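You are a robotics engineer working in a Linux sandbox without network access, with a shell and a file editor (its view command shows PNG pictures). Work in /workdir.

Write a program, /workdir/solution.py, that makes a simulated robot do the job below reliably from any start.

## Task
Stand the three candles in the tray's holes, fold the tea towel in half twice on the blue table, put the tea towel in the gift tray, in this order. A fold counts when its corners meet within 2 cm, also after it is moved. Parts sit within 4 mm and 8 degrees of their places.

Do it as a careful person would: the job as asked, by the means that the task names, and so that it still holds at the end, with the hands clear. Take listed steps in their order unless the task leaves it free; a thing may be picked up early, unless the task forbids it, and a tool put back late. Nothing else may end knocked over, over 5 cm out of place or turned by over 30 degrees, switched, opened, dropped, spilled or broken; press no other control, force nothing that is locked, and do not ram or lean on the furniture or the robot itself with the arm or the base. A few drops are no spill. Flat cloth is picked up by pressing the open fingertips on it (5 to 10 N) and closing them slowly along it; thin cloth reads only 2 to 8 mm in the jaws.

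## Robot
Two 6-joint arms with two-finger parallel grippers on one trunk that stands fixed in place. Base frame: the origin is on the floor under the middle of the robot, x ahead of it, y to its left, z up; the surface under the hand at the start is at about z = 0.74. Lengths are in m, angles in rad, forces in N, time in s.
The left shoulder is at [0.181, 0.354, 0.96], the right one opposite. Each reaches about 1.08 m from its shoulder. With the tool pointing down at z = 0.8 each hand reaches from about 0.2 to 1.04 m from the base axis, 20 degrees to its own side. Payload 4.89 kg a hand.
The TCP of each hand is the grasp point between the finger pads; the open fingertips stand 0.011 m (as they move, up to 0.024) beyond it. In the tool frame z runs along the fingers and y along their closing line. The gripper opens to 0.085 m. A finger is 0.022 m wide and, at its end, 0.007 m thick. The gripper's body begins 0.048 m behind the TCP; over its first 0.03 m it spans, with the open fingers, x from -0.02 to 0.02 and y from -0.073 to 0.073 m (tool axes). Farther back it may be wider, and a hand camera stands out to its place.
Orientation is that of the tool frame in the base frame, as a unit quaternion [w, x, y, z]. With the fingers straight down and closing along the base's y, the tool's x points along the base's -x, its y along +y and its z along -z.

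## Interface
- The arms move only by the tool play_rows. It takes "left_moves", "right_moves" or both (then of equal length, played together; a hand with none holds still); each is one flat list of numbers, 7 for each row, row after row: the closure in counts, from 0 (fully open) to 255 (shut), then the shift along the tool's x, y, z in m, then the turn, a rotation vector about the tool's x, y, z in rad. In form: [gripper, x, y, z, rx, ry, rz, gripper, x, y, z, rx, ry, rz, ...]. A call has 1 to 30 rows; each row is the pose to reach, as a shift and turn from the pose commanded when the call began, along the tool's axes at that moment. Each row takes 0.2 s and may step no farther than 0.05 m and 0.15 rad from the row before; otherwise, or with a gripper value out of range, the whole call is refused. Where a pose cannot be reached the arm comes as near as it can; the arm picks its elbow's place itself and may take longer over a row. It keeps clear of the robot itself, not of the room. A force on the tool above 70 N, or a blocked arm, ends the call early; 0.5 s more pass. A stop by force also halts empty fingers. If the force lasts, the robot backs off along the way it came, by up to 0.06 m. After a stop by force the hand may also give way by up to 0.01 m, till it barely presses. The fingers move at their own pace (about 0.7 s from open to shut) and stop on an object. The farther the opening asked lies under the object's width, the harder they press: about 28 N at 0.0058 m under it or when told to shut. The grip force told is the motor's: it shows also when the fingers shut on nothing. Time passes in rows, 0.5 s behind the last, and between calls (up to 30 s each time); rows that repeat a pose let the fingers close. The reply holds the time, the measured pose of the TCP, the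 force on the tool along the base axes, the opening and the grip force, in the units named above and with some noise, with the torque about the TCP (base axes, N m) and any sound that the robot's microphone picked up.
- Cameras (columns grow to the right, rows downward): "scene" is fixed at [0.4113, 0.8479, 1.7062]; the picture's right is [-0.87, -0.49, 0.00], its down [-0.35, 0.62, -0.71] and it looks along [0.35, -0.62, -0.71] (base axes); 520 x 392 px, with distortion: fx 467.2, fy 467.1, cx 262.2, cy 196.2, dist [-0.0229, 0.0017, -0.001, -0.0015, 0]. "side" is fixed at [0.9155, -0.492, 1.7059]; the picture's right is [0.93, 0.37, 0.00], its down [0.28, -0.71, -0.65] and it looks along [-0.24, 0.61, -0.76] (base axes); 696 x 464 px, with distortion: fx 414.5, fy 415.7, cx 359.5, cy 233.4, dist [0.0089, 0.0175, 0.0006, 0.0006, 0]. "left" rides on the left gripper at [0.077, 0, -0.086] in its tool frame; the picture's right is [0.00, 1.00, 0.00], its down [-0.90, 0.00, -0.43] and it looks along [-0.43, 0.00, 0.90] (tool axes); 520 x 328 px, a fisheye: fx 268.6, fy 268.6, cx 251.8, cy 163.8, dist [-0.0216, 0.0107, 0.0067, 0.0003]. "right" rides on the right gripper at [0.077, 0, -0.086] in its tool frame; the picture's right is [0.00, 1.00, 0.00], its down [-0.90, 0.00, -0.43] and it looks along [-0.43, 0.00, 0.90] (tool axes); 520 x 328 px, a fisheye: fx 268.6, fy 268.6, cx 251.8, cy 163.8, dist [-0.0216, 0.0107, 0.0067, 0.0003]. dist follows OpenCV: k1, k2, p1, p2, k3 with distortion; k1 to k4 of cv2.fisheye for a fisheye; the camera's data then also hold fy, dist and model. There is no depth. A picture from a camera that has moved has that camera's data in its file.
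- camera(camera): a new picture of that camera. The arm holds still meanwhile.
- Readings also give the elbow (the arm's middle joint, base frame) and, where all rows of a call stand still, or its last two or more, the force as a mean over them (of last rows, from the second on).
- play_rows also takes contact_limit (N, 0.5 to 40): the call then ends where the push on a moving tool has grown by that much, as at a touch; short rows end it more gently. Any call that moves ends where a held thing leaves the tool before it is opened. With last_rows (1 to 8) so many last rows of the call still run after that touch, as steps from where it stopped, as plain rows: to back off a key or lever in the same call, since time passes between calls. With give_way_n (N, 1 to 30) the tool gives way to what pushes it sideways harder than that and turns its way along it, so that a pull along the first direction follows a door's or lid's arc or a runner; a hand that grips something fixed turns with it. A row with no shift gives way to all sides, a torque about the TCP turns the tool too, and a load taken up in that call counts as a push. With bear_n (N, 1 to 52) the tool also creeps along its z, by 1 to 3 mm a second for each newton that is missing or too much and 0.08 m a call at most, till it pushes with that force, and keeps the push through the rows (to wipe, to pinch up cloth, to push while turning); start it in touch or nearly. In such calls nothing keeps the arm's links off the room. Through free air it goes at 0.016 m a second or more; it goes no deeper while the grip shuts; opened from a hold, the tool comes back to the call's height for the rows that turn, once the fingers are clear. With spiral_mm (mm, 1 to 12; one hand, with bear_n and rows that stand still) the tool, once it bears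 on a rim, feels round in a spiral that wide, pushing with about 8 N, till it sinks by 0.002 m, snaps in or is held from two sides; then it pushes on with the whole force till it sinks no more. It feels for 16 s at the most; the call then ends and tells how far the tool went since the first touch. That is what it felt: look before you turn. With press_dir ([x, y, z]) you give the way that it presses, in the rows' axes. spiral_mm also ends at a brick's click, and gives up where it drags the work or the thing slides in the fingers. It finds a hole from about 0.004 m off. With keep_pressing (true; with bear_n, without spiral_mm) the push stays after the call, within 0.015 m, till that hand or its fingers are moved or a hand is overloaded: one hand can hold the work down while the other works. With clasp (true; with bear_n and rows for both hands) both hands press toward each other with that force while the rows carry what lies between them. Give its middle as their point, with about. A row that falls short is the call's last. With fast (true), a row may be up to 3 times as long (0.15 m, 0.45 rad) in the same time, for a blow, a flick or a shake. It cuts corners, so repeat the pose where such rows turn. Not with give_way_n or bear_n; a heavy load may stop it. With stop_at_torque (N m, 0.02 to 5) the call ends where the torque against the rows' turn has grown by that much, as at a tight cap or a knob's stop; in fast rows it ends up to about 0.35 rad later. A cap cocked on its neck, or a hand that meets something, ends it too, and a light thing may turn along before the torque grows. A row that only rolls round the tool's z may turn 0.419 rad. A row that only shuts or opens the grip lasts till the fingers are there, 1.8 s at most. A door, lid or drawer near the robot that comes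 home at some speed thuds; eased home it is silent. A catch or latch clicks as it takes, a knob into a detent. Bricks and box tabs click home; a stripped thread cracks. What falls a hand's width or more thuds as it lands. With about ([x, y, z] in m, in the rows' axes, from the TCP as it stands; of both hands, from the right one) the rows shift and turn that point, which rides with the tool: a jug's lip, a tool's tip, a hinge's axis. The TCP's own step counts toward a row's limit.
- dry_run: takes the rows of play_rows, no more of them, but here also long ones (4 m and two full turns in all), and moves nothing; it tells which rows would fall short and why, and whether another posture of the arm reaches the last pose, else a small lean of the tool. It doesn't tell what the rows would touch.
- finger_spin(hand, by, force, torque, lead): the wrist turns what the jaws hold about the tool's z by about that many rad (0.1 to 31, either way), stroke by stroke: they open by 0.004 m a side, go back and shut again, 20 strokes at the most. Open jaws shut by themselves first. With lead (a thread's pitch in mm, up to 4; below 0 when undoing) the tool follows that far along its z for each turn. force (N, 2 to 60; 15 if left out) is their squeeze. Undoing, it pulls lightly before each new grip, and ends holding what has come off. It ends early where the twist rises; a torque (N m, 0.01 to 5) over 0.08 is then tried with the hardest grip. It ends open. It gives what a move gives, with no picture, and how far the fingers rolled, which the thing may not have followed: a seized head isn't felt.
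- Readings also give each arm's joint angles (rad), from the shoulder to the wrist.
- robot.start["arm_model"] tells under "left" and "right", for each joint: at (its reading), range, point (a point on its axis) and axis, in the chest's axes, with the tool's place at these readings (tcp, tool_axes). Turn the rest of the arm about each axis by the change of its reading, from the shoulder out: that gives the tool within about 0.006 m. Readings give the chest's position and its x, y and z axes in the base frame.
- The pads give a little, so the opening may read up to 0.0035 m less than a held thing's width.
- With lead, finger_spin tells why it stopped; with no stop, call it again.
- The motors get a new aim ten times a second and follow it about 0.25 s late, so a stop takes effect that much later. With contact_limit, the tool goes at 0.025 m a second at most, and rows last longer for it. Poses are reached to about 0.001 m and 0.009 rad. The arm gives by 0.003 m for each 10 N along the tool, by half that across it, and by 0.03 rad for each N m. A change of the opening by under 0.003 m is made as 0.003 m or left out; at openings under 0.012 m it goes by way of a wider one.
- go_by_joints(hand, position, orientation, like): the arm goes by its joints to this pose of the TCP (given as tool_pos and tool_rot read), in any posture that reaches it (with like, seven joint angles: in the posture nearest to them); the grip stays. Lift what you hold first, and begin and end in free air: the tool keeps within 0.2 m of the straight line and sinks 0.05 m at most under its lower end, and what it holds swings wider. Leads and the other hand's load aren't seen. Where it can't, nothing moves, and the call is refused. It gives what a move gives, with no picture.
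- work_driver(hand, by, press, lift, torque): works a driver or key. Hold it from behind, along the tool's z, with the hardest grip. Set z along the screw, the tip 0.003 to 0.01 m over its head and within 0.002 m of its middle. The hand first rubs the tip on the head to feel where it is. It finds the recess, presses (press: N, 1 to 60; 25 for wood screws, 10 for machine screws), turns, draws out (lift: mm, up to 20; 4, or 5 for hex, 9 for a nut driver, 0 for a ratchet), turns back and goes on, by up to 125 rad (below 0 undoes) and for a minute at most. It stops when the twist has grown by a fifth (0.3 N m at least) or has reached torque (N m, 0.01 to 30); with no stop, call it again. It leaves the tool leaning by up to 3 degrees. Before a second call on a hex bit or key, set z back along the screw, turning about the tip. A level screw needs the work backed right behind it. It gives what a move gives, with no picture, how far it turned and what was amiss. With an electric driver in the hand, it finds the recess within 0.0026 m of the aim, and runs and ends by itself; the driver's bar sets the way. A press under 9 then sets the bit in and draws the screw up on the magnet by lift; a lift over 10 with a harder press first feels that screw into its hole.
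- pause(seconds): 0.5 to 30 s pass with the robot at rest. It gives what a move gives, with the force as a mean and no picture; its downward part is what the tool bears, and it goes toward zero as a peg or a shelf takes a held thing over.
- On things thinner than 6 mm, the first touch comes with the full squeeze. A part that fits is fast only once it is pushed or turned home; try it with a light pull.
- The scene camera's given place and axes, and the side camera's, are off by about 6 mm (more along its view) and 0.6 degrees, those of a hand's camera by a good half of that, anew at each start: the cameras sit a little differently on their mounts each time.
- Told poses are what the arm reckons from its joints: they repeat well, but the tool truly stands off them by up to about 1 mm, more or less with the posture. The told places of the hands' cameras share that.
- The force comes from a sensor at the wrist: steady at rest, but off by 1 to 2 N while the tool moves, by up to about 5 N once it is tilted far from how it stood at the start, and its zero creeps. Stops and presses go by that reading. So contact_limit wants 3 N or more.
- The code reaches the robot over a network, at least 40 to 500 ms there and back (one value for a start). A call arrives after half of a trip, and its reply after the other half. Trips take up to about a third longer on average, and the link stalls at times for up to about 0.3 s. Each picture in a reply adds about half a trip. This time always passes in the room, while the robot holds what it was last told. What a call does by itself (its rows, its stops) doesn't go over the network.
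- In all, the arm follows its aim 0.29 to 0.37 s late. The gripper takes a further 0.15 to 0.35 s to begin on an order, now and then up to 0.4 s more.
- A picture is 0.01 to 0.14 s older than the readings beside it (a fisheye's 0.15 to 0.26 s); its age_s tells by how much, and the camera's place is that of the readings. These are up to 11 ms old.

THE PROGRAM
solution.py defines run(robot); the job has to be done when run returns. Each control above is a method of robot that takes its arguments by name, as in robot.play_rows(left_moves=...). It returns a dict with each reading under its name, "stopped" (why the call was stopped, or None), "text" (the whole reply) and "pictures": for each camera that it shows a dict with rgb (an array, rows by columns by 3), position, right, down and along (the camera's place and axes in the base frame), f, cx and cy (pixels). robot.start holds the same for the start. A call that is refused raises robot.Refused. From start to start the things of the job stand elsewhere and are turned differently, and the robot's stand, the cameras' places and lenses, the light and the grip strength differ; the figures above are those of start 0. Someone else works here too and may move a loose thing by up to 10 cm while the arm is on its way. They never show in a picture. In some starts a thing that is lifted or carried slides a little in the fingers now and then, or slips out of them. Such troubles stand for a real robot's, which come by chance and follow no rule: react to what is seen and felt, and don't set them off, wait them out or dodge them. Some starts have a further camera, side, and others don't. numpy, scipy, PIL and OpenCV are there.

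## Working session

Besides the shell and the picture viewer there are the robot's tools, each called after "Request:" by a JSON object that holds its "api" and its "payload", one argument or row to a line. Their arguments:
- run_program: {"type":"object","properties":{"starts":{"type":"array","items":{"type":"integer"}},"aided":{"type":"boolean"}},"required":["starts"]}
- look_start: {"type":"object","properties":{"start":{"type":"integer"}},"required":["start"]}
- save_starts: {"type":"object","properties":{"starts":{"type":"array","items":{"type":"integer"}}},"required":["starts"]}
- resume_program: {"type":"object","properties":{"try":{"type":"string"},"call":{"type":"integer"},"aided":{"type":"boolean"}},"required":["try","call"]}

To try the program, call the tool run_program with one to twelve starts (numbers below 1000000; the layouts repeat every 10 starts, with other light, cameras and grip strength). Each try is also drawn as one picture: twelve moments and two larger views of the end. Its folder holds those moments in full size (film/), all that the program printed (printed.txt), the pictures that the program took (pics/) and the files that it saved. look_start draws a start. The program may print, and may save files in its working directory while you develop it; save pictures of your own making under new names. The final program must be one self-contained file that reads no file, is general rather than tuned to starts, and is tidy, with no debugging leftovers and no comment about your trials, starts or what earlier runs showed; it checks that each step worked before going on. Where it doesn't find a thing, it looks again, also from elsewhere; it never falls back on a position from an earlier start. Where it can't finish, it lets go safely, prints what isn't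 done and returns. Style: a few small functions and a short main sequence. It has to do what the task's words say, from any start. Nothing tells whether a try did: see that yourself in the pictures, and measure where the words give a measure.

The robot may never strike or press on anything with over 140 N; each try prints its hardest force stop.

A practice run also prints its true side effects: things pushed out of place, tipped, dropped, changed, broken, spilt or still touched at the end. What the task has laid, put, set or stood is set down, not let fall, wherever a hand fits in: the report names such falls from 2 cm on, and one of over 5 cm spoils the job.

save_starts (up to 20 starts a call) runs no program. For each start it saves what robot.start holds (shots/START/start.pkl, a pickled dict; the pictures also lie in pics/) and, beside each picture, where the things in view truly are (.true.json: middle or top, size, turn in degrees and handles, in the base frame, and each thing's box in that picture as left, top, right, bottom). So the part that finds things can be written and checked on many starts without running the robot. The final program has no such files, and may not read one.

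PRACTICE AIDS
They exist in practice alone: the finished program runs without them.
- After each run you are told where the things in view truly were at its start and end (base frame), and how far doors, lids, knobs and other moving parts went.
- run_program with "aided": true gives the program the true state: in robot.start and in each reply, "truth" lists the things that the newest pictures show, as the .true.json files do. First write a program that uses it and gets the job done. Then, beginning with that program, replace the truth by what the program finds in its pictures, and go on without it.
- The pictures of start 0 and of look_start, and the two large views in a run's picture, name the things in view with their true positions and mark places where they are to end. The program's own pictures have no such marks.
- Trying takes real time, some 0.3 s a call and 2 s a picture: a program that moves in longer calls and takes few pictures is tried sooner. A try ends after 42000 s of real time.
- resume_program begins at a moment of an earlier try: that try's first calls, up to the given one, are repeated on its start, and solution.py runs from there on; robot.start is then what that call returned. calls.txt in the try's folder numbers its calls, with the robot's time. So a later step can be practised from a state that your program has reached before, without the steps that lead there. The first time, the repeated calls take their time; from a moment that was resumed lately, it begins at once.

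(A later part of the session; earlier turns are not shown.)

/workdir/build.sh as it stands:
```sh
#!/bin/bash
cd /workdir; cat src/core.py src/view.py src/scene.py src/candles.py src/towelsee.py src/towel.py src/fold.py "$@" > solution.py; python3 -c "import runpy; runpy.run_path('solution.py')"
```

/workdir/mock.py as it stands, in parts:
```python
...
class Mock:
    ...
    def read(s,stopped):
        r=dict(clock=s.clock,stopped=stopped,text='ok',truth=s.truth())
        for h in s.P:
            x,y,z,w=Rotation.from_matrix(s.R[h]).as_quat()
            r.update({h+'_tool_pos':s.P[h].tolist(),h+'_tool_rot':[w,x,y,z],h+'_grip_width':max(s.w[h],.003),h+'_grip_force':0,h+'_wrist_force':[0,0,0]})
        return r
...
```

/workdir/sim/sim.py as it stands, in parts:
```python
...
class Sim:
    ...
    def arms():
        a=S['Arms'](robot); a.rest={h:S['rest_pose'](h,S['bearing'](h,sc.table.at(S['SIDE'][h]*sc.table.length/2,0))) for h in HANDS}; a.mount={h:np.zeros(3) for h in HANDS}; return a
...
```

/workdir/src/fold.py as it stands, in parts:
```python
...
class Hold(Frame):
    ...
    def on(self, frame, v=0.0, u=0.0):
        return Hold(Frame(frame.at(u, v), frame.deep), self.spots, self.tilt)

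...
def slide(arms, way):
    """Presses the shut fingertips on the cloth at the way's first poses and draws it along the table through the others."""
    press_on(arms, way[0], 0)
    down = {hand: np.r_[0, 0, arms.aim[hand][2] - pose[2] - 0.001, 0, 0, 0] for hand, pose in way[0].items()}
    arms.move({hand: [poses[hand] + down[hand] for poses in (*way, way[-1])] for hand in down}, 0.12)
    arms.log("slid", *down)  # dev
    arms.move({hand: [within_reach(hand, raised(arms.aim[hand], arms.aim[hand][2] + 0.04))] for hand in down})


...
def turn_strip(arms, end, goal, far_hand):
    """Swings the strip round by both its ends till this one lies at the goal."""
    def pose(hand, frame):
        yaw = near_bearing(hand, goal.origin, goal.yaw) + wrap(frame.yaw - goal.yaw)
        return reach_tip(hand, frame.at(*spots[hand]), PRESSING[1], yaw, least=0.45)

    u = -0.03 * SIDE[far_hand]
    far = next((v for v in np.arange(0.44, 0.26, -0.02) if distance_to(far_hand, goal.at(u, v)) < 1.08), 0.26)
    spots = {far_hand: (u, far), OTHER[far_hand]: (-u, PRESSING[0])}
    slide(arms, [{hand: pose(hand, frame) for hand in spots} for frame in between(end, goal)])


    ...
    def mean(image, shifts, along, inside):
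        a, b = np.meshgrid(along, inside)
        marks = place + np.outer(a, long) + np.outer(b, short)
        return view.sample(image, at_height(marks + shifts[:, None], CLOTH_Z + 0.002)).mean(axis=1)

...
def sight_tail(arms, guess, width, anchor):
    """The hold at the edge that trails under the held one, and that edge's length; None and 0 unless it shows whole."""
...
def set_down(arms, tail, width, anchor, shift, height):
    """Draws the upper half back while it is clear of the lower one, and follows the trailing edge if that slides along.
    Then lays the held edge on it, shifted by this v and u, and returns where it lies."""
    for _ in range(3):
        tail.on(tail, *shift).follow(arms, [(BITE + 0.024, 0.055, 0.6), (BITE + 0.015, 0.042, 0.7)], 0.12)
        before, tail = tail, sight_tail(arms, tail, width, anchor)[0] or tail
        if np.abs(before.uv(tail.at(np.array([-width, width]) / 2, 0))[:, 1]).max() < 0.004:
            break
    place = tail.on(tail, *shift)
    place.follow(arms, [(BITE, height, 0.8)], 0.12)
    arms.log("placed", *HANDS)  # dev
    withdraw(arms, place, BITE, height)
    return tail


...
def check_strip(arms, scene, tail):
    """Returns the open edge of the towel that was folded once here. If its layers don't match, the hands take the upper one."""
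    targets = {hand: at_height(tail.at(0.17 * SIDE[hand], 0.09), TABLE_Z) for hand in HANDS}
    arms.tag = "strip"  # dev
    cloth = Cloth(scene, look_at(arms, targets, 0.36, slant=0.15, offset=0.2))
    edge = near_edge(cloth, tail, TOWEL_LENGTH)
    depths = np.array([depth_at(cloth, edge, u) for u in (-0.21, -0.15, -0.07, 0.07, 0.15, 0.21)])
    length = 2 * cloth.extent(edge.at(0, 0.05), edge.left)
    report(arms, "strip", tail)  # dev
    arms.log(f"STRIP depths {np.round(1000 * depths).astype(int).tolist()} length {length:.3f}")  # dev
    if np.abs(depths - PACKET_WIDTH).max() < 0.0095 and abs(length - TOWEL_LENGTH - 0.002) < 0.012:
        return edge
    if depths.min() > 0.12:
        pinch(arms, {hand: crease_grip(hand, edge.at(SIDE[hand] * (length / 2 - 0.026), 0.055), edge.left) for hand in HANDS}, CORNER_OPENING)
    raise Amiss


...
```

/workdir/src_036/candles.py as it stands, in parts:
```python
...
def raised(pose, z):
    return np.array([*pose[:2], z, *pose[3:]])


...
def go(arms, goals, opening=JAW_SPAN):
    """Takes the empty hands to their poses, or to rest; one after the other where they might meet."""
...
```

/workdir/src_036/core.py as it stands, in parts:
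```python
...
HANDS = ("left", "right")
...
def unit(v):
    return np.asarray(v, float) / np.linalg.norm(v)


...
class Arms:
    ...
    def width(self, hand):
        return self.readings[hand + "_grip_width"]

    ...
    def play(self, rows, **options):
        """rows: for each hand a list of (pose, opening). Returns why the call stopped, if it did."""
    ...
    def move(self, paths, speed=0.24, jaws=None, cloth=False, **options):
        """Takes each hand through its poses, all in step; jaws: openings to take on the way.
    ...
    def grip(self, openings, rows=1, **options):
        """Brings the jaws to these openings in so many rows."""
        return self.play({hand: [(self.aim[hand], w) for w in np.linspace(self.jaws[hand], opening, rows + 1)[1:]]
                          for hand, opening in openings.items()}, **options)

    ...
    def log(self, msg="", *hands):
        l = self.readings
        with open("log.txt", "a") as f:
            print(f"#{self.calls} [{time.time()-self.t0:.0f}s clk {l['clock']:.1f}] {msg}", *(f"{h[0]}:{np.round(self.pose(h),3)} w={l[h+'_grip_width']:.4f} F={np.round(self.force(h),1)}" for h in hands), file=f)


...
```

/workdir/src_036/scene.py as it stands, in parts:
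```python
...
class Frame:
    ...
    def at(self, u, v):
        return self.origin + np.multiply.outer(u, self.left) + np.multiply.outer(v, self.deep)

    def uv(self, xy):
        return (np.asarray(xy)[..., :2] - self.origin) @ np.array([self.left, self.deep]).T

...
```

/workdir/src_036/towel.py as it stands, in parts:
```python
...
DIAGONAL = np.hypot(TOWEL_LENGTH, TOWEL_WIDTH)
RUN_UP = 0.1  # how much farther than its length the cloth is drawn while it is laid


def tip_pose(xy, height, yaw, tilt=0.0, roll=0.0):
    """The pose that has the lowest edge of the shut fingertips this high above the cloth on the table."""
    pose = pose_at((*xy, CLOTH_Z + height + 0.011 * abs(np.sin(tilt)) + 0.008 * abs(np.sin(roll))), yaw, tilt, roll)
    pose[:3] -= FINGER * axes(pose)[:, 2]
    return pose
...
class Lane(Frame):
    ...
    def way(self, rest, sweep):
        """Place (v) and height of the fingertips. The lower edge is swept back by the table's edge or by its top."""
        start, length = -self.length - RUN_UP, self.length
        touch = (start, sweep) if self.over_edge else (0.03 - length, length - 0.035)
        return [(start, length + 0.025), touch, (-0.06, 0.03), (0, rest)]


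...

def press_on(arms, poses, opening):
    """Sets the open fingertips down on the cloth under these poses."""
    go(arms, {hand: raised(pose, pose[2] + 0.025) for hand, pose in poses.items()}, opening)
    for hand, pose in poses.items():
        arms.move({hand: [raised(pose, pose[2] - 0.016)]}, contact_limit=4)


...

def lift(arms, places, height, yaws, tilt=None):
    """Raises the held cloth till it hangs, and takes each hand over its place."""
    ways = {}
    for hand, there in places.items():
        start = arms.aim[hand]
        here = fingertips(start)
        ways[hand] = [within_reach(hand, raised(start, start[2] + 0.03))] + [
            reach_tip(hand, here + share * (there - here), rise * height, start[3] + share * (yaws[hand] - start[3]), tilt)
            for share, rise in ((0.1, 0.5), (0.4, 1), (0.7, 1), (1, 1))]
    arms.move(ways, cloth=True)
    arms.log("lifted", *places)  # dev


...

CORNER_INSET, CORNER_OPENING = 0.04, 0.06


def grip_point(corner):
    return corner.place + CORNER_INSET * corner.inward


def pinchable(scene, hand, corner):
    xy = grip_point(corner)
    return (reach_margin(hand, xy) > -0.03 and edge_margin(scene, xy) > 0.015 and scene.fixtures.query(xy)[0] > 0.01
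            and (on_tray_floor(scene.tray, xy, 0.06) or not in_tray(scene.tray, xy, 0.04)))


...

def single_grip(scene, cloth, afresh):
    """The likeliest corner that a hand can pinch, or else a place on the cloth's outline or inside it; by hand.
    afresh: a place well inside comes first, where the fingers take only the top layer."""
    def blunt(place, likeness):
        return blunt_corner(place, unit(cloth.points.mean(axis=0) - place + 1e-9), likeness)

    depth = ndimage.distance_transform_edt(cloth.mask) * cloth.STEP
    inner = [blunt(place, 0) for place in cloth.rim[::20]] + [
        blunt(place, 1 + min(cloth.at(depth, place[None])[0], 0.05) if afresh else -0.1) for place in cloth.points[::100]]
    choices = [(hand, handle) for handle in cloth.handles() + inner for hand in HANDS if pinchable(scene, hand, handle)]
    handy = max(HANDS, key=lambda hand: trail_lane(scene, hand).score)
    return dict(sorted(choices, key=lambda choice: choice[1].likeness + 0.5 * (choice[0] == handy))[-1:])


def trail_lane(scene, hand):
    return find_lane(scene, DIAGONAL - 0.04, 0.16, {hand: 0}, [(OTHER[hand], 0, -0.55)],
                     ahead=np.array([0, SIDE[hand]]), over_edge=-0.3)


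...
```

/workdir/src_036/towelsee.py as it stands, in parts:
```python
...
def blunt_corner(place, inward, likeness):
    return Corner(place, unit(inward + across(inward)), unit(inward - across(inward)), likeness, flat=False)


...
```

```bash
cd /workdir && sed -E 's/[lr]:\[[^]]*\]//g' runs/038_start127/log.txt | cut -c1-330
```

```text
#6 [25s clk 170.2] == over [([0, -2], 0.95), ([0, -4], 0.93)] span 0.494: [[229, 262, 6], [-214, 194, 0], [-247, 2, 2], [245, 1, 0]] open 0.8 top 0.763 pairs [195, 261, 449, 492, 499, 542]
#10 [60s clk 179.4] slid  w=0.0000 F=[ 0.7 -0.3  3.1]  w=0.0000 F=[ 1.3 -0.4  2.7]
#14 [92s clk 188.0] nipped 32N 33N  w=0.0015 F=[-0.5 -1.6  1.9]  w=0.0021 F=[ 3.8  2.4 -1.5]
#20 [184s clk 198.5] == tail [([-1, -3], 0.73), ([8, 2], 0.91)] span 0.487: [[246, 3, 0], [-237, 4, 0], [-246, 60, 65], [242, 63, 73]] open 0.56 top 0.814 pairs [86, 95, 483, 488, 488, 500]
#23 [208s clk 200.7] == tail [([14, 0], 0.73), ([6, -1], 0.93)] span 0.474: [[261, 3, 0], [-223, 4, 0], [-233, 25, 55], [252, 20, 60]] open 0.52 top 0.801 pairs [60, 63, 479, 483, 485, 497]
#24 [222s clk 202.3] placed  w=0.0015 F=[-0.3 -1.6  1.9]  w=0.0015 F=[ 3.3  2.4 -1.6]
#29 [252s clk 209.3] == strip: [[257, 2, 0], [-229, -2, 0], [-246, 4, 4], [247, -5, 6]] open 0.52 top 0.755 pairs [14, 18, 476, 486, 492, 502]
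#29 [252s clk 209.3] STRIP depths [176, 178, 181, 179, 179, 180] length 0.502
#36 [442s clk 228.3] TRIAL u 0.215 v 0.045 open 0.04 rise 0 angle 0.00: f0 [4.0, 3.2] f1 [6.3, 7.1] w [0.0, 2.7] lifted [0.0, 2.7]
#37 [445s clk 228.3] == trial: [[250, 23, 0], [-234, -4, 0], [-251, 29, 23], [238, 15, 5]] open 0.5 top 0.796 pairs [15, 44, 472, 484, 489, 501]
#47 [575s clk 244.0] TRIAL u 0.125 v 0.045 open 0.06 rise 0.01 angle 0.00: f0 [3.8, 3.7] f1 [0.4, 3.4] w [0.0, 2.1] lifted [0.0, 2.1]
#48 [578s clk 244.0] == trial: [[247, 2, 0], [-232, -12, 0], [-236, 6, 3], [233, -6, 5]] open 0.5 top 0.794 pairs [17, 19, 465, 470, 479, 483]
#58 [774s clk 266.3] TRIAL u 0.2 v 0.115 open 0.04 rise 0 angle 1.57: f0 [3.6, 3.3] f1 [6.3, 5.1] w [1.5, 3.6] lifted [0.0, 2.1]
#59 [776s clk 266.3] == trial: [[238, 4, 0], [-245, -8, 0], [-262, 24, 9], [224, -5, 5]] open 0.5 top 0.79 pairs [17, 37, 469, 483, 488, 501]
#69 [958s clk 287.6] TRIAL u 0.115 v 0.115 open 0.03 rise 0 angle 0.00: f0 [2.6, 3.5] f1 [3.7, 3.0] w [0.0, 0.0] lifted [0.0, 0.0]
#70 [960s clk 287.6] == trial: [[246, 4, 0], [-243, -13, 0], [-248, 8, 4], [238, -2, 5]] open 0.52 top 0.758 pairs [11, 22, 481, 486, 489, 494]
#80 [1137s clk 311.4] TRIAL u 0.215 v 0.045 open 0.045 rise 0 angle 0.79: f0 [3.3, 3.8] f1 [8.2, 7.8] w [3.9, 0.0] lifted [2.1, 0.0]
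#81 [1139s clk 311.4] == trial: [[243, 2, 0], [-241, -2, 0], [-242, 17, 5], [213, 21, 17]] open 0.5 top 0.792 pairs [20, 40, 454, 455, 484, 486]
#94 [1411s clk 344.3] TRIAL u 0.125 v 0.045 open 0.06 rise 0 angle 0.00: f0 [3.1, 3.5] f1 [12.0, 13.7] w [11.1, 10.8] | z 0.008 w [10.8, 11.1] | z 0.014 w [10.5, 9.9] | z 0.020 w [2.7, 2.4] lifted [2.7, 2.4]
#95 [1413s clk 344.3] == trial: [[198, -29, 0], [-216, -11, 0], [-200, -13, 11], [182, -3, 11]] open 0.34 top 0.819 pairs [20, 33, 382, 398, 398, 414]
#96 [1429s clk 345.7] SHORT 0.013   w=0.0027 F=[ 0.2  0.5 22. ]
#97 [1442s clk 346.7] SHORT 0.007 stops so far: 1, the hardest at 124 N | stopped in row 2 (right hand): the force on the tool passed its limit at 124 N (the readings are from after the stop); the commanded pose is now the measured one  w=0.0663 F=[-0.5 -0.7  0.2]
#97 [1442s clk 346.7] SHORT 0.006 stops so far: 1, the hardest at 124 N | stopped in row 2 (right hand): the force on the tool passed its limit at 124 N (the readings are from after the stop); the commanded pose is now the measured one  w=0.0495 F=[-0.3 -0.4  0.3]
#105 [1605s clk 366.2] TRIAL u 0.2 v 0.115 open 0.045 rise 0 angle -0.79: f0 [3.6, 3.7] f1 [7.5, 7.5] w [5.1, 4.5] lifted [4.8, 1.5]
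#106 [1608s clk 366.2] == trial: [[203, -31, 0], [-200, 10, 0], [-236, -1, 0], [224, -8, 2]] open 0.38 top 0.794 pairs [32, 38, 405, 425, 440, 460]
#116 [1709s clk 381.7] TRIAL u 0.115 v 0.115 open 0.06 rise 0.01 angle 1.57: f0 [3.4, 3.9] f1 [0.5, -0.7] w [3.6, 0.0] lifted [3.6, 0.0]
#117 [1712s clk 381.7] == trial: [[211, -16, 0], [-198, 13, 0], [-233, 7, 0], [226, 13, 1]] open 0.41 top 0.806 pairs [33, 36, 410, 424, 444, 459]
#127 [1821s clk 397.3] TRIAL u 0.215 v 0.045 open 0.06 rise 0.01 angle 0.79: f0 [3.6, 4.2] f1 [0.2, -0.3] w [2.1, 2.1] lifted [2.1, 2.1]
#128 [1823s clk 397.3] == trial: [[210, -25, 0], [-204, 4, 0], [-230, 40, 33], [211, 16, 32]] open 0.42 top 0.799 pairs [52, 55, 415, 416, 441, 446]
#138 [2013s clk 417.4] SHORT 0.003 stops so far: 1, the hardest at 124 N | stopped in row 1 (left hand): the held thing left the tool; the commanded pose is now the measured one  w=0.0000 F=[-1.4  0.3  0.2]
#138 [2013s clk 417.4] SHORT 0.002 stops so far: 1, the hardest at 124 N | stopped in row 1 (left hand): the held thing left the tool; the commanded pose is now the measured one  w=0.0021 F=[ 0.7 -0.5 -0.2]
#139 [2021s clk 418.4] TRIAL u 0.125 v 0.045 open 0.03 rise 0 angle 1.57: f0 [3.6, 1.1] f1 [4.0, 2.1] w [2.4, 3.3] lifted [0.0, 2.1]
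#140 [2024s clk 418.4] == trial: [[208, -29, 0], [-207, -3, 0], [-214, -23, 1], [224, -9, 3]] open 0.45 top 0.802 pairs [22, 26, 416, 422, 431, 439]
#153 [2353s clk 452.1] TRIAL u 0.115 v 0.115 open 0.06 rise 0 angle 1.57: f0 [4.3, 3.8] f1 [10.3, 12.0] w [7.2, 2.4] | z 0.008 w [7.2, 2.7] | z 0.014 w [3.9, 0.0] | z 0.020 w [2.7, 0.0] lifted [2.7, 0.0]
#154 [2355s clk 452.1] == trial: [[212, -13, 0], [-203, 10, 0], [-222, 5, 4], [226, 8, 3]] open 0.42 top 0.802 pairs [20, 26, 415, 429, 434, 448]
#157 [2390s clk 456.2] SHORT 0.006 stops so far: 1, the hardest at 124 N | stopped in row 2 (left hand): the held thing left the tool; the commanded pose is now the measured one  w=0.0648 F=[-1.1 -0.5  0.5]
#157 [2390s clk 456.2] SHORT 0.002 stops so far: 1, the hardest at 124 N | stopped in row 2 (left hand): the held thing left the tool; the commanded pose is now the measured one  w=0.0663 F=[-0.1 -0.1 -0.4]
#168 [2684s clk 486.9] TRIAL u 0.215 v 0.045 open 0.06 rise 0 angle 0.79: f0 [3.7, 3.8] f1 [12.0, 12.9] w [3.9, 3.3] | z 0.008 w [6.3, 3.6] | z 0.014 w [4.5, 2.7] | z 0.020 w [3.3, 1.5] lifted [3.3, 1.5]
#169 [2686s clk 486.9] == trial: [[204, -11, 37], [-202, 9, 0], [-223, 21, 39], [211, 16, 35]] open 0.43 top 0.808 pairs [28, 46, 409, 414, 429, 434]
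```

View /workdir/runs/038_start127/film.png

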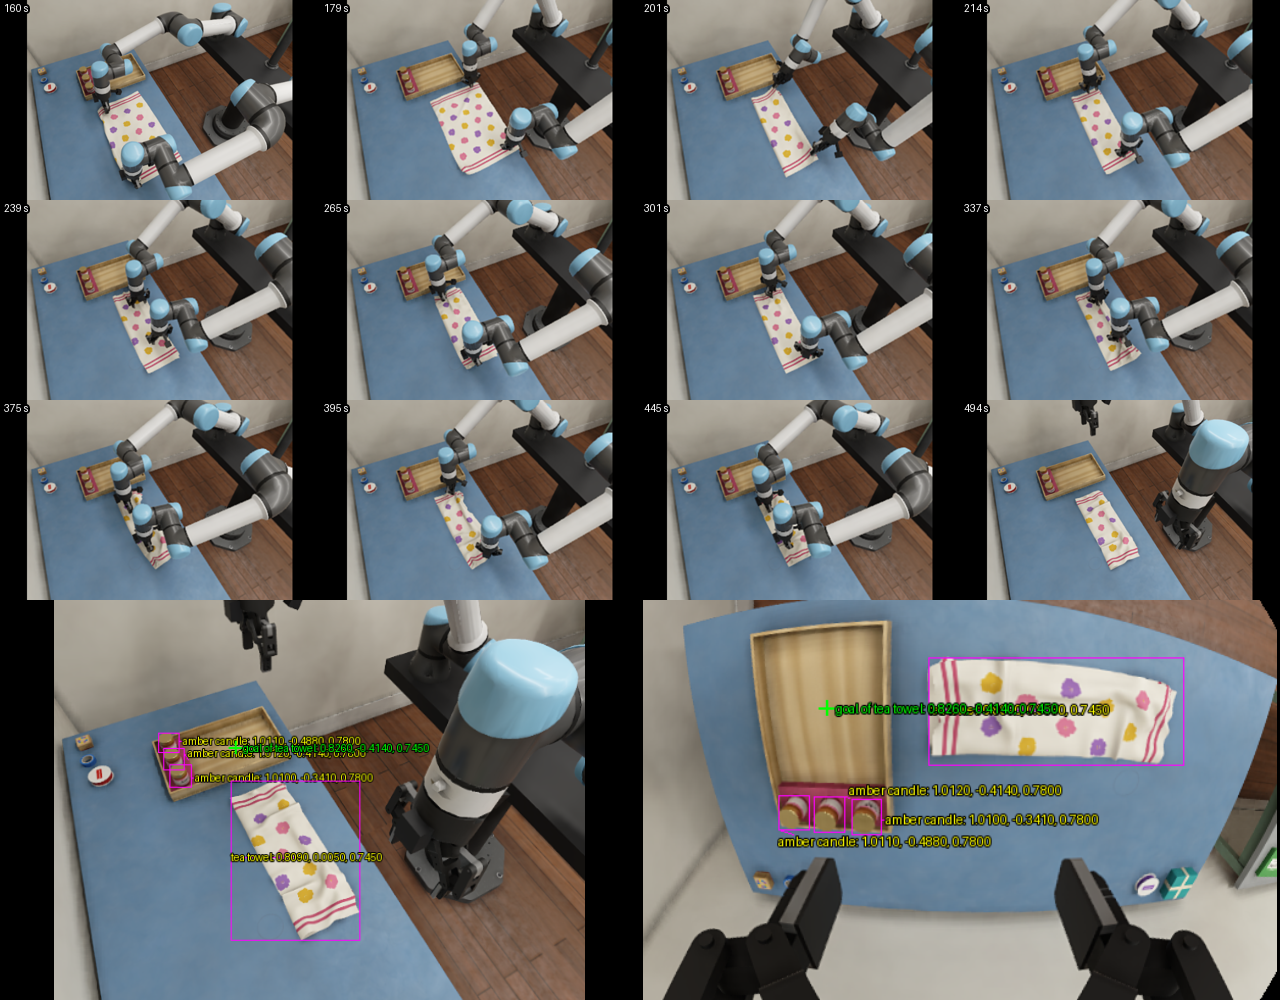

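```bash
cd /workdir
cat t46.py; python3 t46.py 038_start127 'tail$' 2; cat dev2.py | head -70
```

```text
import sys
exec(open('dev2.py').read())
es=views(sys.argv[1]); pat=sys.argv[2]
ims=[label(np.clip(e['view'].rgb,0,255).astype(np.uint8),f"{e['call']} {e['tag']} {e['hand']}") for e in es if re.match(pat,e['tag'] or '')]
grid(ims,int(sys.argv[3]) if len(sys.argv)>3 else 3)
exec(open("/workdir/dev.py").read()); exec(open("/workdir/src/candles.py").read()); exec(open("/workdir/src/towelsee.py").read())
def load_scene(d):
    p=pickle.load(open(f'runs/{d}/scene.pkl','rb'))
    def fr(v):
        f=Frame(v['origin'],v['deep']); f.__dict__.update(v); return f
    sc=Scene(fr(p['table']),fr(p['tray'])); sc.back=p['back']; sc.fixtures=spatial.KDTree(np.vstack([sc.back,(9,9)])); return sc
def maps(d,pat='.'):
    sc=load_scene(d); es=[e for e in views(d) if e['tag'] and re.match(pat,e['tag'])]; out=[]
    for a,b in zip(es,es[1:]):
        if a['tag']==b['tag'] and a['hand']=='left' and b['hand']=='right':
            c=Cloth(sc,[a['view'],b['view']]); t=[x for e in (a,b) for x in e['truth'] or [] if x['name']=='tea towel']
            out.append((a['tag'],c,np.array(t[-1]['own_corners']) if t else None,sc))
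    return out
def draw(c,tc,sc,txt,u0=170):
    im=np.ascontiguousarray(np.clip(c.rgb,0,255).astype(np.uint8))
    if tc is not None:
        for k,p in enumerate(tc):
            q=np.unravel_index(np.linalg.norm(c.grid-p[:2],axis=-1).argmin(),c.mask.shape); cv2.circle(im,(int(q[1]),int(q[0])),4,[(255,0,0),(0,255,0),(0,0,255),(0,0,0)][k],1)
    return label(im[::-1,:u0:-1][40:],txt)
```

View /workdir/pics/m.png

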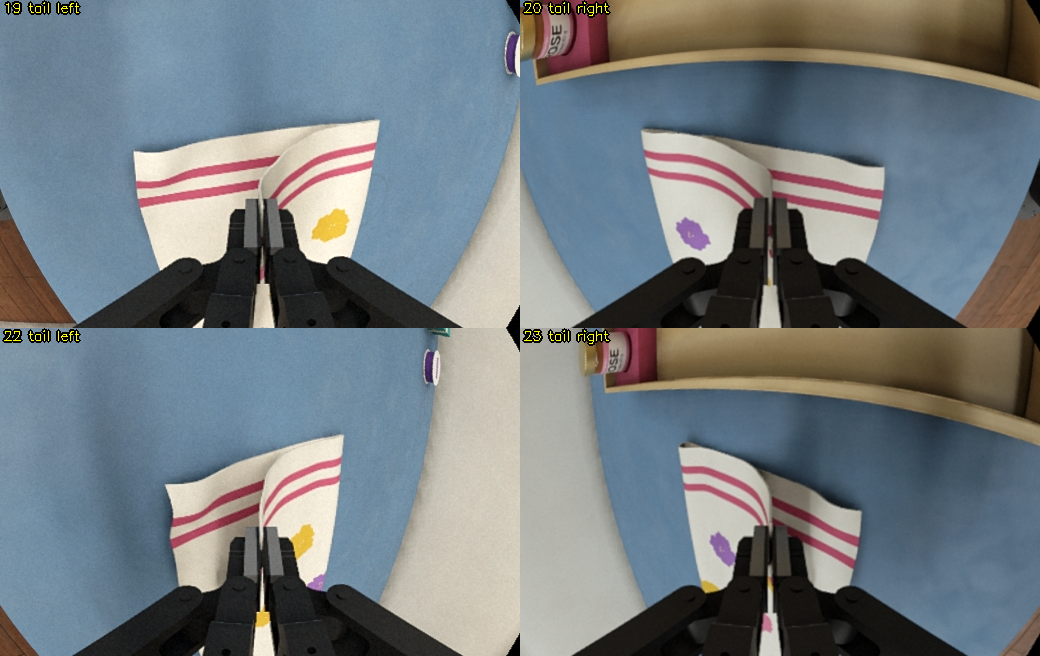

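```bash
cd /workdir && cat > t56.py <<'EOF'
import re,glob,sys,numpy as np
rows=[]
for d in sorted(sum((glob.glob(f'runs/{b}_*') for b in sys.argv[1:]),[])):
    cur=None; share=None
    for l in open(d+'/log.txt'):
        if m:=re.search(r'\] share ([\d.]+)',l):
            share=float(m[1])
            if cur: cur['after']=share; rows.append(cur); cur=None
        elif m:=re.search(r'chosen (E?)(.*)',l):
            gs=re.findall(r'([lrLR])\d:([\d.-]+)/(\d+)',m[2]); cur=dict(d=d[5:],kind='E' if m[1] else 'D' if len(gs)==2 else 'S',g=gs,before=share,w=[],taut=None)
        elif cur and 'pinched' in l: cur['w']=[float(x) for x in re.findall(r'w=([\d.]+)',l)]
        elif cur and (m:=re.search(r'taut ([\d.]+) (\w+)',l)): cur['taut']=float(m[1]); cur['w2']=[float(x) for x in re.findall(r'w=([\d.]+)',l)]
for k in 'EDS':
    R=[r for r in rows if r['kind']==k and r['w']]
    for name,f in (('thin',lambda w:max(w)<=.0036),('mid',lambda w:.0036<max(w)<=.0055),('thick',lambda w:max(w)>.0055)):
        Q=[r for r in R if f(r['w'])]
        if Q: print(k,name,len(Q),'before %.2f after %.2f'%(np.mean([r['before'] for r in Q]),np.mean([r['after'] for r in Q])),'taut',np.round(np.mean([r['taut'] for r in Q if r['taut']] or [0]),3),'short<.41',sum(1 for r in Q if r['taut'] and r['taut']<.41))
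for k in 'EDS':
  for nm,f in (('flat true',lambda g:float(g[1])>=.7 and int(g[2])<12),('blunt true',lambda g:float(g[1])<.7 and int(g[2])<25),('false',lambda g:int(g[2])>=25)):
    W=[w for r in rows if r['kind']==k and len(r['w'])==len(r['g']) for g,w in zip(r['g'],r['w']) if f(g)]
    if W: print(k,nm,len(W),np.round(1000*np.percentile(W,[10,25,50,75,90]),1),'empty',sum(w<.001 for w in W))
EOF
python3 t56.py 035 036
```

```text
E thin 8 before 0.68 after 0.76 taut 0.418 short<.41 5
E mid 15 before 0.60 after 0.68 taut 0.42 short<.41 6
E thick 36 before 0.62 after 0.69 taut 0.397 short<.41 22
D thin 11 before 0.45 after 0.60 taut 0.487 short<.41 0
D mid 14 before 0.39 after 0.49 taut 0.45 short<.41 3
D thick 24 before 0.37 after 0.51 taut 0.424 short<.41 10
S thin 34 before 0.38 after 0.40 taut 0.0 short<.41 0
S mid 16 before 0.30 after 0.38 taut 0.0 short<.41 0
S thick 17 before 0.29 after 0.31 taut 0.0 short<.41 0
E flat true 61 [ 2.8  3.   4.   8.8 11.6] empty 0
E blunt true 25 [2.8 3.6 4.  6.4 8.6] empty 0
E false 30 [ 2.7  3.2  4.4  6.1 12.5] empty 0
D flat true 24 [2.5 2.8 3.2 3.6 5.4] empty 0
D blunt true 25 [ 3.1  3.2  4.3  6.5 10.6] empty 0
D false 46 [2.4 3.4 4.4 7.2 8.4] empty 2
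S flat true 19 [2.6 2.7 2.9 3.7 4.7] empty 0
S blunt true 17 [2.7 3.2 3.5 4.5 5.8] empty 1
S false 31 [ 3.5  3.6  4.8  7.4 10.9] empty 0
```

```bash
cd /workdir && python3 - <<'EOF'
p='src/fold.py'; s=open(p).read()
s=s.replace('''        before, tail = tail, sight_tail(arms, tail, width, anchor)[0] or tail
        if np.abs(before.uv(tail.at(np.array([-width, width]) / 2, 0))[:, 1]).max() < 0.004:
            break
''','''        seen = sight_tail(arms, tail, width, anchor)[0] or tail
        slid = np.abs(seen.uv(tail.at(np.array([-width, width]) / 2, 0))[:, 1]).max()
        if slid < 0.004:
            break
        tail = seen.on(seen, u=seen.uv(tail.origin)[0])
''')
s=s.replace("goal.at(u, v)) < 1.08)","goal.at(u, v)) < 1.03)")
s=s.replace('''edge.left) for hand in HANDS}, CORNER_OPENING)''','''edge.left) for hand in HANDS})''')
s=s.replace('''    press_on(arms, way[0], 0)
''','''    hover(arms, way[0], 0)
    touch_down(arms, way[0])
''')
open(p,'w').write(s)

p='src/towel.py'; s=open(p).read()
old=s[s.index("def press_on("):s.index("def lift(")]
s=s.replace(old,'''def hover(arms, poses, opening):
    go(arms, {hand: raised(pose, pose[2] + 0.025) for hand, pose in poses.items()}, opening)


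def touch_down(arms, poses):
    """Sets the fingertips down on the cloth under these poses."""
    for hand, pose in poses.items():
        arms.move({hand: [raised(pose, pose[2] - 0.016)]}, contact_limit=4)


def pinch(arms, poses, tries=PINCHES):
    """Presses the open fingertips on the cloth under these poses and shuts them along it; harder while they come up empty."""
    hover(arms, poses, PINCH_OPENING)
    for number, (depth, narrow, rise) in enumerate(tries):
        if number:
            arms.grip(dict.fromkeys(poses, PINCH_OPENING))
        touch_down(arms, poses)
        low = {hand: raised(arms.aim[hand], arms.aim[hand][2] - depth) for hand in poses}
        arms.play({hand: [(pose, opening) for opening in np.linspace(PINCH_OPENING, narrow, 3)]
                   + [(raised(pose, pose[2] + rise), opening) for opening in (narrow, 0)] for hand, pose in low.items()})
        arms.log(f"pinch try {len(PINCHES) - len(tries) + number}", *poses)  # dev
        poses = {hand: pose for hand, pose in poses.items() if arms.width(hand) < 0.0018}
        if not poses:
            break


''')
s=s.replace('''RUN_UP = 0.1  # how much farther than its length the cloth is drawn while it is laid
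''','''RUN_UP = 0.1  # how much farther than its length the cloth is drawn while it is laid
CORNER_INSET, PINCH_OPENING = 0.04, 0.06

# How deep the fingertips press, to what opening they close along the cloth, and how far they rise before they shut.
# The lighter ways take only the top layer, or nothing.
PINCHES = [(0, 0.035, 0.009), (0.001, 0.02, 0.009), (0.0015, 0, 0)]
''')
s=s.replace('''CORNER_INSET, CORNER_OPENING = 0.04, 0.06


def grip_point''','''def grip_point''')

old=s[s.index("def single_grip("):s.index("def trail_lane(")]
s=s.replace(old,'''def single_grip(scene, cloth, shunned):
    """The likeliest corner that a hand can pinch, or else the place on the cloth that is nearest to one; by hand.
    shunned: tells the handles that come last."""
    def merit(handle):
        return handle.likeness - shunned(handle)

    def inner(place):
        likeness = max((merit(handle) - 6 * np.linalg.norm(handle.place - place) for handle in handles), default=0) - 0.3
        return blunt_corner(place, unit(cloth.points.mean(axis=0) - place + 1e-9), likeness)

    handles = cloth.handles()
    choices = [(hand, handle) for handle in handles + list(map(inner, cloth.points[::40])) for hand in HANDS if pinchable(scene, hand, handle)]
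    handy = max(HANDS, key=lambda hand: trail_lane(scene, hand).score)
    return dict(sorted(choices, key=lambda choice: merit(choice[1]) + 0.5 * (choice[0] == handy))[-1:])


''')
open(p,'w').write(s)
EOF
sed -n '/^def spread_lane/,$p' src/towel.py; cat t10.py; cat st.py; cat mock.py | head -80
```

```text
def spread_lane(scene, length, gap):
    """The lane for cloth that hangs this far down from two points this far apart."""
    holds = {hand: SIDE[hand] * (gap - 0.008) / 2 for hand in HANDS}
    return find_lane(scene, length, max(gap + 0.03, min(gap + 0.09, 0.5)), holds,
                     [(hand, SIDE[hand] * min(gap, 0.45) / 2, -length) for hand in HANDS])


def spread(arms, scene, length, hems):
    """Stretches the cloth between the hands and lays it down. Returns where its held ends are.
    hems: the hands that hold a fold along the edge; the others hold one across it."""
    def yaws():
        ahead = heading(-across(lane.left * np.sign(lane.holds["left"])))
        return {hand: turned(arms.aim[hand][3], lane.left) if hand in hems else ahead for hand in HANDS}

    lane, slack = spread_lane(scene, length, 0.44), np.linalg.norm(hand_gap(arms)) - 0.015
    lift(arms, {hand: lane.at(np.sign(u) * slack / 2, -0.22) for hand, u in lane.holds.items()}, 0.38, yaws())
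    if gap := stretch(arms, DIAGONAL - 0.03):
        lane = spread_lane(scene, length, gap)
    arms.log(f"spread {lane.info}")  # dev
    lay(arms, lane, [(0.05 - length, length + 0.07), *lane.way(0.002, length / 2)], yaws())
    release(arms, {hand: 0.035 * unit(lane.deep + np.sign(u) * lane.left) for hand, u in lane.holds.items()})
    return [lane.at(u, 0) for u in lane.holds.values()]


def open_out(arms, scene, cloth, history):
    """One step towards a flat towel: by a long edge, else by the ends of a trail, else by one corner.
    history: for each step before, where the points were laid that it held; returns those of this step."""
    def held_last(corner):
        return any(np.linalg.norm(corner.place - place) < 0.1 for place in history[-1])

    if cloth.share < 0.05:
        raise Amiss
    folded = cloth.share < 0.33 and len(cloth.points) * cloth.STEP ** 2 > 0.9 * np.prod(bounding_box(cloth.points)[2:])
    stalled = sum(len(held) == 2 for held in history[-5:]) == 5
    edges = [pair for pair in cloth.long_edges() if cloth.share > 0.45 and not stalled and not all(map(held_last, pair))]
    by_edge = share_out(scene, edges)
    by_ends = len(history[-1]) == 1 and share_out(scene, far_pairs(cloth.handles()))
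    grips = by_edge or by_ends or single_grip(scene, cloth, len(history[-1]) == 1 or folded)
    if not grips:
        raise Amiss
    hems = hem_grips(by_edge or {})
    arms.log(f"chosen {'E' if by_edge else ''}" + " ".join(f"{h[0].upper() if h in hems else h[0]}{np.linalg.norm(arms.true[:, :2] - k.place, axis=1).argmin()}:{k.likeness:.2f}/{1000 * np.linalg.norm(arms.true[:, :2] - k.place, axis=1).min():.0f}" for h, k in grips.items()))  # dev
    pinch(arms, {hand: hems[hand] if hand in hems else corner_grip(hand, corner) for hand, corner in grips.items()}, CORNER_OPENING)
    return spread(arms, scene, 0.325 if by_edge else 0.3, hems) if len(grips) == 2 else trail(arms, scene, *grips)
exec(open('dev2.py').read())
# usage: tagregex cols starts...
ims=[]; cols=int(sys.argv[2])
for d in sys.argv[3:]:
    row=[]
    for t,c,tc,sc in maps(d,sys.argv[1])[:cols]:
        im=np.ascontiguousarray(np.clip(c.rgb,0,255).astype(np.uint8))
        if tc is not None:
            for k,p in enumerate(tc):
                q=np.unravel_index(np.linalg.norm(c.grid-p[:2],axis=-1).argmin(),c.mask.shape); cv2.circle(im,(int(q[1]),int(q[0])),5,[(255,0,0),(0,160,0),(0,0,255),(0,0,0)][k],2)
        r,q=np.argwhere(c.mask).mean(axis=0).astype(int); im=np.pad(im,((200,200),(200,200),(0,0)))
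        im=cv2.resize(im[r+200-115:r+200+105,q+200-165:q+200+165][::-1,::-1],None,fx=0.62,fy=0.62,interpolation=cv2.INTER_AREA)
        row.append(label(im,f"{d[9:]} {t} {c.share:.2f}"))
    ims+=row+[row[0]*0]*(cols-len(row))
grid(ims,cols)
exec(open('/workdir/dev2.py').read())
import glob
ST=[s for f in sorted(glob.glob('/tmp/states_*.pkl')) for s in pickle.load(open(f,'rb'))]
def crop(s,centre,long,short,a=(-0.13,0.07),b=(-0.04,0.16),step=0.001,marks=True):
    c=s['cloth']; A,B=np.meshgrid(np.arange(*a,step),np.arange(*b,step)[::-1]); P=centre+A[...,None]*long+B[...,None]*short
    im=np.dstack([c.at(np.float32(c.rgb[...,k]),P) for k in range(3)]).astype(np.uint8).copy()
    for k,p in enumerate(s['true'] if marks else []):
        x,y=(p[:2]-centre)@long,(p[:2]-centre)@short
        cv2.circle(im,(int((x-a[0])/step),int((b[1]-y)/step)),4,(0,0,0) if p[2]>0.7435 else (0,150,0),2)
    return im
"""Kinematic mock: checks rows, reach and code paths. Pictures are rendered from top views."""
import runpy, sys, os, pickle, copy
import numpy as np, cv2
from scipy.spatial.transform import Rotation
D={}; exec(open('/workdir/dev2.py').read(), D)
class Refused(Exception): pass
class Mock:
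    Refused=Refused
    def __init__(s, S, stages):
        s.S=S; s.stages=stages; s.stage=0
        st=pickle.load(open('/workdir/shots/0/start.pkl','rb')); s.lens={k:v for k,v in st['pictures']['left'].items() if k not in('rgb',)}
        s.P={h:np.array(st[h+'_tool_pos'],float) for h in S['HANDS']}; s.R={h:np.diag([-1.,1,-1]) for h in S['HANDS']}; s.w={h:.085 for h in S['HANDS']}
        s.clock=0; s.gap=9; s.start={**st,**s.read(None)}; s.held=False; s.bad=0
    def truth(s):
        return [dict(name='tea towel',own_corners=s.stages[s.stage][1].tolist(),lies_open=.5,top_z=.75,centre=[0,0,0])]
    def read(s,stopped):
        r=dict(clock=s.clock,stopped=stopped,text='ok',truth=s.truth())
        for h in s.P:
            x,y,z,w=Rotation.from_matrix(s.R[h]).as_quat()
            r.update({h+'_tool_pos':s.P[h].tolist(),h+'_tool_rot':[w,x,y,z],h+'_grip_width':max(s.w[h],.003),h+'_grip_force':0,h+'_wrist_force':[0,0,0]})
        return r
    def play_rows(s,left_moves=None,right_moves=None,**o):
        rows={h:np.reshape(m,(-1,7)) for h,m in (('left',left_moves),('right',right_moves)) if m is not None}
        assert len({len(r) for r in rows.values()})==1
        P0,R0=dict(s.P),dict(s.R); stopped=None
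        for h,r in rows.items():
            assert 1<=len(r)<=30 and r[:,0].min()>=0 and r[:,0].max()<=255,(len(r),r[:,0])
            assert np.linalg.norm(np.diff(np.vstack([[0,0,0],r[:,1:4]]),axis=0),axis=1).max()<=0.0501*(3 if o.get('fast') else 1)
            q=Rotation.from_rotvec(np.vstack([[0,0,0],r[:,4:]])); assert (q[:-1].inv()*q[1:]).magnitude().max()<=0.1501*(3 if o.get('fast') else 1),(q[:-1].inv()*q[1:]).magnitude()
        for i in range(len(r)):
            for h,r in rows.items():
                s.P[h]=P0[h]+R0[h]@r[i,1:4]; s.R[h]=R0[h]@Rotation.from_rotvec(r[i,4:]).as_matrix(); s.w[h]=.085*(1-r[i,0]/255)
                yaw,roll,pitch=Rotation.from_matrix(s.R[h]).as_euler('ZXY'); pose=np.r_[s.P[h],yaw,s.S['wrap'](np.pi-pitch),roll]
                if s.S['spare_reach'](h,pose)<-0.003: s.bad+=1; print('REACH',h,np.round(pose,2),round(s.S['spare_reach'](h,pose),3))
                tip=s.P[h][2]+s.R[h][2,2]*(0.0245-1.6*s.w[h]**2)
                if tip<0.741 and o.get('contact_limit'): s.P[h][2]+=0.741-tip; stopped='touch'
                elif tip<0.729: print('DEEP',h,np.round(pose,3))
                if s.w[h]<0.001 and s.P[h][2]>0.9: s.held=True
            s.gap=min(s.gap,s.S['arm_gap'](s.P)); s.clock+=.2
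            if len(rows)==2 and o.get('contact_limit') and np.linalg.norm(s.P['left']-s.P['right'])>0.45: stopped='touch'
            if stopped: break
        if s.held and min(s.w.values())>0.01: s.held=False; s.stage=min(s.stage+1,len(s.stages)-1)
        s.clock+=.8
        return s.read(stopped)
    def pause(s,seconds): return s.read(None)
    def camera(s,camera):
        if camera not in s.P: return dict(truth=s.truth(),pictures={})
        R=s.R[camera]; A=np.array([[0,1,0],[-.9028,0,-.43],[-.43,0,.9028]])@R.T; pos=s.P[camera]+R@[.077,0,-.086]
        L=s.lens; y,x=np.indices((328,520)); x=(x+.5-L['cx'])/L['f']; y=(y+.5-L['cy'])/L['f']; th=np.hypot(x,y)+1e-9
        ray=np.stack([np.sin(th)*x/th,np.sin(th)*y/th,np.cos(th)],-1)@A; t=(0.743-pos[2])/np.minimum(ray[...,2],-1e-3); xy=pos[:2]+t[...,None]*ray[...,:2]
        c=s.stages[s.stage][0]; uv=(c.table.uv(xy)-c.table.uv(c.grid[0,0]))/c.STEP
        rgb=cv2.remap(c.rgb,np.float32(uv),None,cv2.INTER_LINEAR,borderValue=(90,90,90)).astype(np.uint8)
        return dict(truth=s.truth(),pictures={camera:{**L,'dist':[0,0,0,0],'fy':L['f'],'rgb':rgb,'position':pos,'right':A[0],'down':A[1],'along':A[2]}})
def mock_run(d,tags,seed=0):
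    os.chdir('/workdir'); S={}; exec(open('solution.py').read(),S)
    M={t:(c,tc) for t,c,tc,sc in D['maps'](d)}; sc=D['load_scene'](d)
    os.makedirs('/tmp/mock',exist_ok=True); os.chdir('/tmp/mock')
    for f in os.listdir('.'): os.remove(f)
    robot=Mock(S,[M[t] for t in tags]); robot.start['pictures']['scene']['position']=[0.4+seed*1e-4+1e-6,0,0]
    def find_scene(arms):
        arms.rest={h:S['rest_pose'](h,S['bearing'](h,sc.table.at(S['SIDE'][h]*sc.table.length/2,0))) for h in S['HANDS']}
        arms.mount={h:np.zeros(3) for h in S['HANDS']}
        scene=S['Scene'](sc.table,sc.tray); scene.clutter=sc.back; scene.fixtures=sc.fixtures; return scene
    if os.environ.get('FLAT'): S['flat_edge']=lambda c:c.long_edge()
    S['find_scene']=find_scene; S['place_candles']=lambda *a:True; S['sight_holes']=lambda *a:[]
    S['run'](robot); print('clock',round(robot.clock),'gap',round(float(robot.gap),2),'bad',robot.bad)
if __name__=='__main__':
    for seed in sys.argv[3:] or [0]: mock_run(sys.argv[1],sys.argv[2].split(','),int(seed))
```

```bash
cd /workdir && python3 t10.py 's\d+$' 5 036_start160 036_start168
```

```text
(no output)
```

View /workdir/pics/m.png

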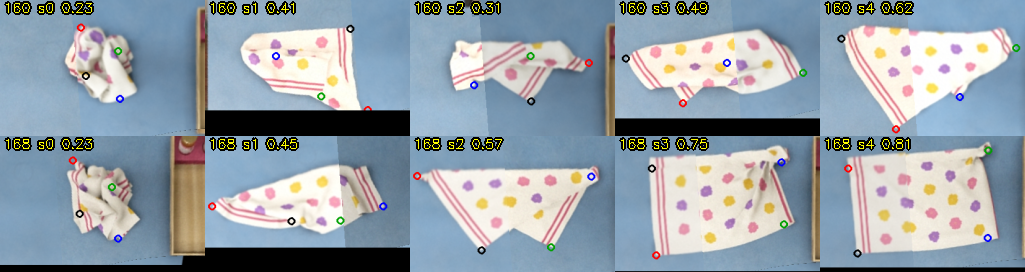

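```bash
cd /workdir && python3 t10.py 's([5-9]|1\d)$' 7 036_start160 036_start168 036_start163 036_start161 036_start171 && for s in 168 160; do grep -E 'share|chosen|taut|spread' runs/036_start$s/log.txt | sed -E 's/[lr]:\[[^]]*\]//g; s/F=\[[^]]*\]//g; s/^#[0-9]+ \[[0-9]+s clk//' | cut -c1-110 | tail -34; echo; done
```

```text
 268.6] taut 0.438 True  w=0.0028   w=0.0032 
 268.6] spread [0.11 0.36] 0 room 0.023 reach 0.032 apart 0.22 edge True
 281.6] share 0.81 corners [0.93, 0.92] straight []
 281.6] chosen EL3:0.93/1 R2:0.55/17
 304.4] taut 0.381 True  w=0.0028   w=0.0024 
 304.4] spread [0.09 0.36] 0 room 0.023 reach 0.029 apart 0.17 edge True
 318.7] share 0.82 corners [0.98, 0.95] straight []
 318.7] chosen EL0:0.98/3 R1:0.54/15
 341.7] taut 0.380 True  w=0.0028   w=0.0024 
 341.7] spread [0.09 0.36] 0 room 0.023 reach 0.029 apart 0.17 edge True
 355.5] share 0.49 corners [] straight []
 355.5] chosen l3:0.56/24
 388.9] share 0.49 corners [] straight []
 388.9] chosen l3:0.60/7 r1:0.55/13
 409.2] taut 0.443 True  w=0.0048   w=0.0032 
 409.2] spread [0.11 0.34] 0 room 0.028 reach 0.052 apart 0.23 edge True
 422.1] share 0.53 corners [0.98] straight []
 422.1] chosen El3:0.38/23 R2:0.98/5
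 445.5] taut 0.385 True  w=0.0044   w=0.0028 
 445.5] spread [0.09 0.36] 0 room 0.023 reach 0.030 apart 0.17 edge True
 458.1] share 0.64 corners [0.86, 0.75] straight []
 458.1] chosen l1:0.86/4
 492.5] share 0.59 corners [0.97] straight []
 492.5] chosen l1:0.40/38 r3:0.97/7
 515.0] taut 0.482 True  w=0.0024   w=0.0028 
 515.0] spread [0.11 0.34] 0 room 0.028 reach 0.059 apart 0.26 edge True
 527.0] share 0.60 corners [0.98, 0.78] straight []
 527.0] chosen EL2:0.98/3 r3:0.47/5
 549.1] taut 0.401 True  w=0.0028   w=0.0032 
 549.1] spread [0.09 0.36] 0 room 0.022 reach 0.033 apart 0.19 edge True
 563.3] share 0.77 corners [0.97, 0.73] straight []
 563.3] chosen EL1:0.73/16 r0:0.48/22
 586.7] taut 0.421 True  w=0.0032   w=0.0024 
 586.7] spread [0.11 0.36] 0 room 0.023 reach 0.029 apart 0.21 edge True

 214.6] share 0.31 corners [0.82, 0.74] straight []
 214.6] chosen l3:0.82/1
 252.5] share 0.49 corners [0.87, 0.87, 0.75, 0.73] straight []
 252.5] chosen l3:0.75/6 r1:0.87/4
 275.6] taut 0.492 True  w=0.0032   w=0.0035 
 275.6] spread [0.11 0.34] 0 room 0.028 reach 0.034 apart 0.25 edge True
 287.8] share 0.62 corners [1.0] straight []
 287.8] chosen EL0:1.00/4 r1:0.48/58
 310.6] taut 0.362 True  w=0.0112   w=0.0032 
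 310.6] spread [0.07 0.36] 0 room 0.023 reach 0.005 apart 0.15 edge True
 326.5] share 0.75 corners [0.92] straight []
 326.5] chosen l0:0.92/47
 360.1] share 0.29 corners [0.81] straight []
 360.1] chosen l0:0.57/17 r1:0.81/67
 383.8] taut 0.356 True  w=0.0035   w=0.0024 
 383.8] spread [0.07 0.34] 0 room 0.028 reach 0.022 apart 0.14 edge True
 398.7] share 0.61 corners [0.72] straight []
 398.7] chosen El3:0.56/37 R2:0.72/3
 426.4] taut 0.378 True  w=0.0045   w=0.0029 
 426.4] spread [0.07 0.36] 0 room 0.021 reach 0.009 apart 0.16 edge True
 441.2] share 0.71 corners [0.95, 0.8] straight []
 441.2] chosen El0:0.30/56 R1:0.80/2
 465.6] taut 0.362 True  w=0.0019   w=0.0029 
 465.6] spread [0.07 0.36] 0 room 0.023 reach 0.005 apart 0.15 edge True
 481.3] share 0.74 corners [0.98, 0.92] straight []
 481.3] chosen EL3:0.57/21 R2:0.98/3
 506.4] taut 0.355 True  w=0.0019   w=0.0032 
 506.4] spread [0.07 0.36] 0 room 0.023 reach 0.004 apart 0.14 edge True
 520.0] share 0.75 corners [0.98, 0.79] straight []
 520.0] chosen EL0:0.28/4 R1:0.98/3
 539.5] taut 0.350 True  w=0.0024   w=0.0115 
 539.5] spread [0.07 0.36] 0 room 0.023 reach 0.003 apart 0.14 edge True
 553.8] share 0.78 corners [0.98, 0.96] straight []
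 553.8] chosen l2:0.98/4
```

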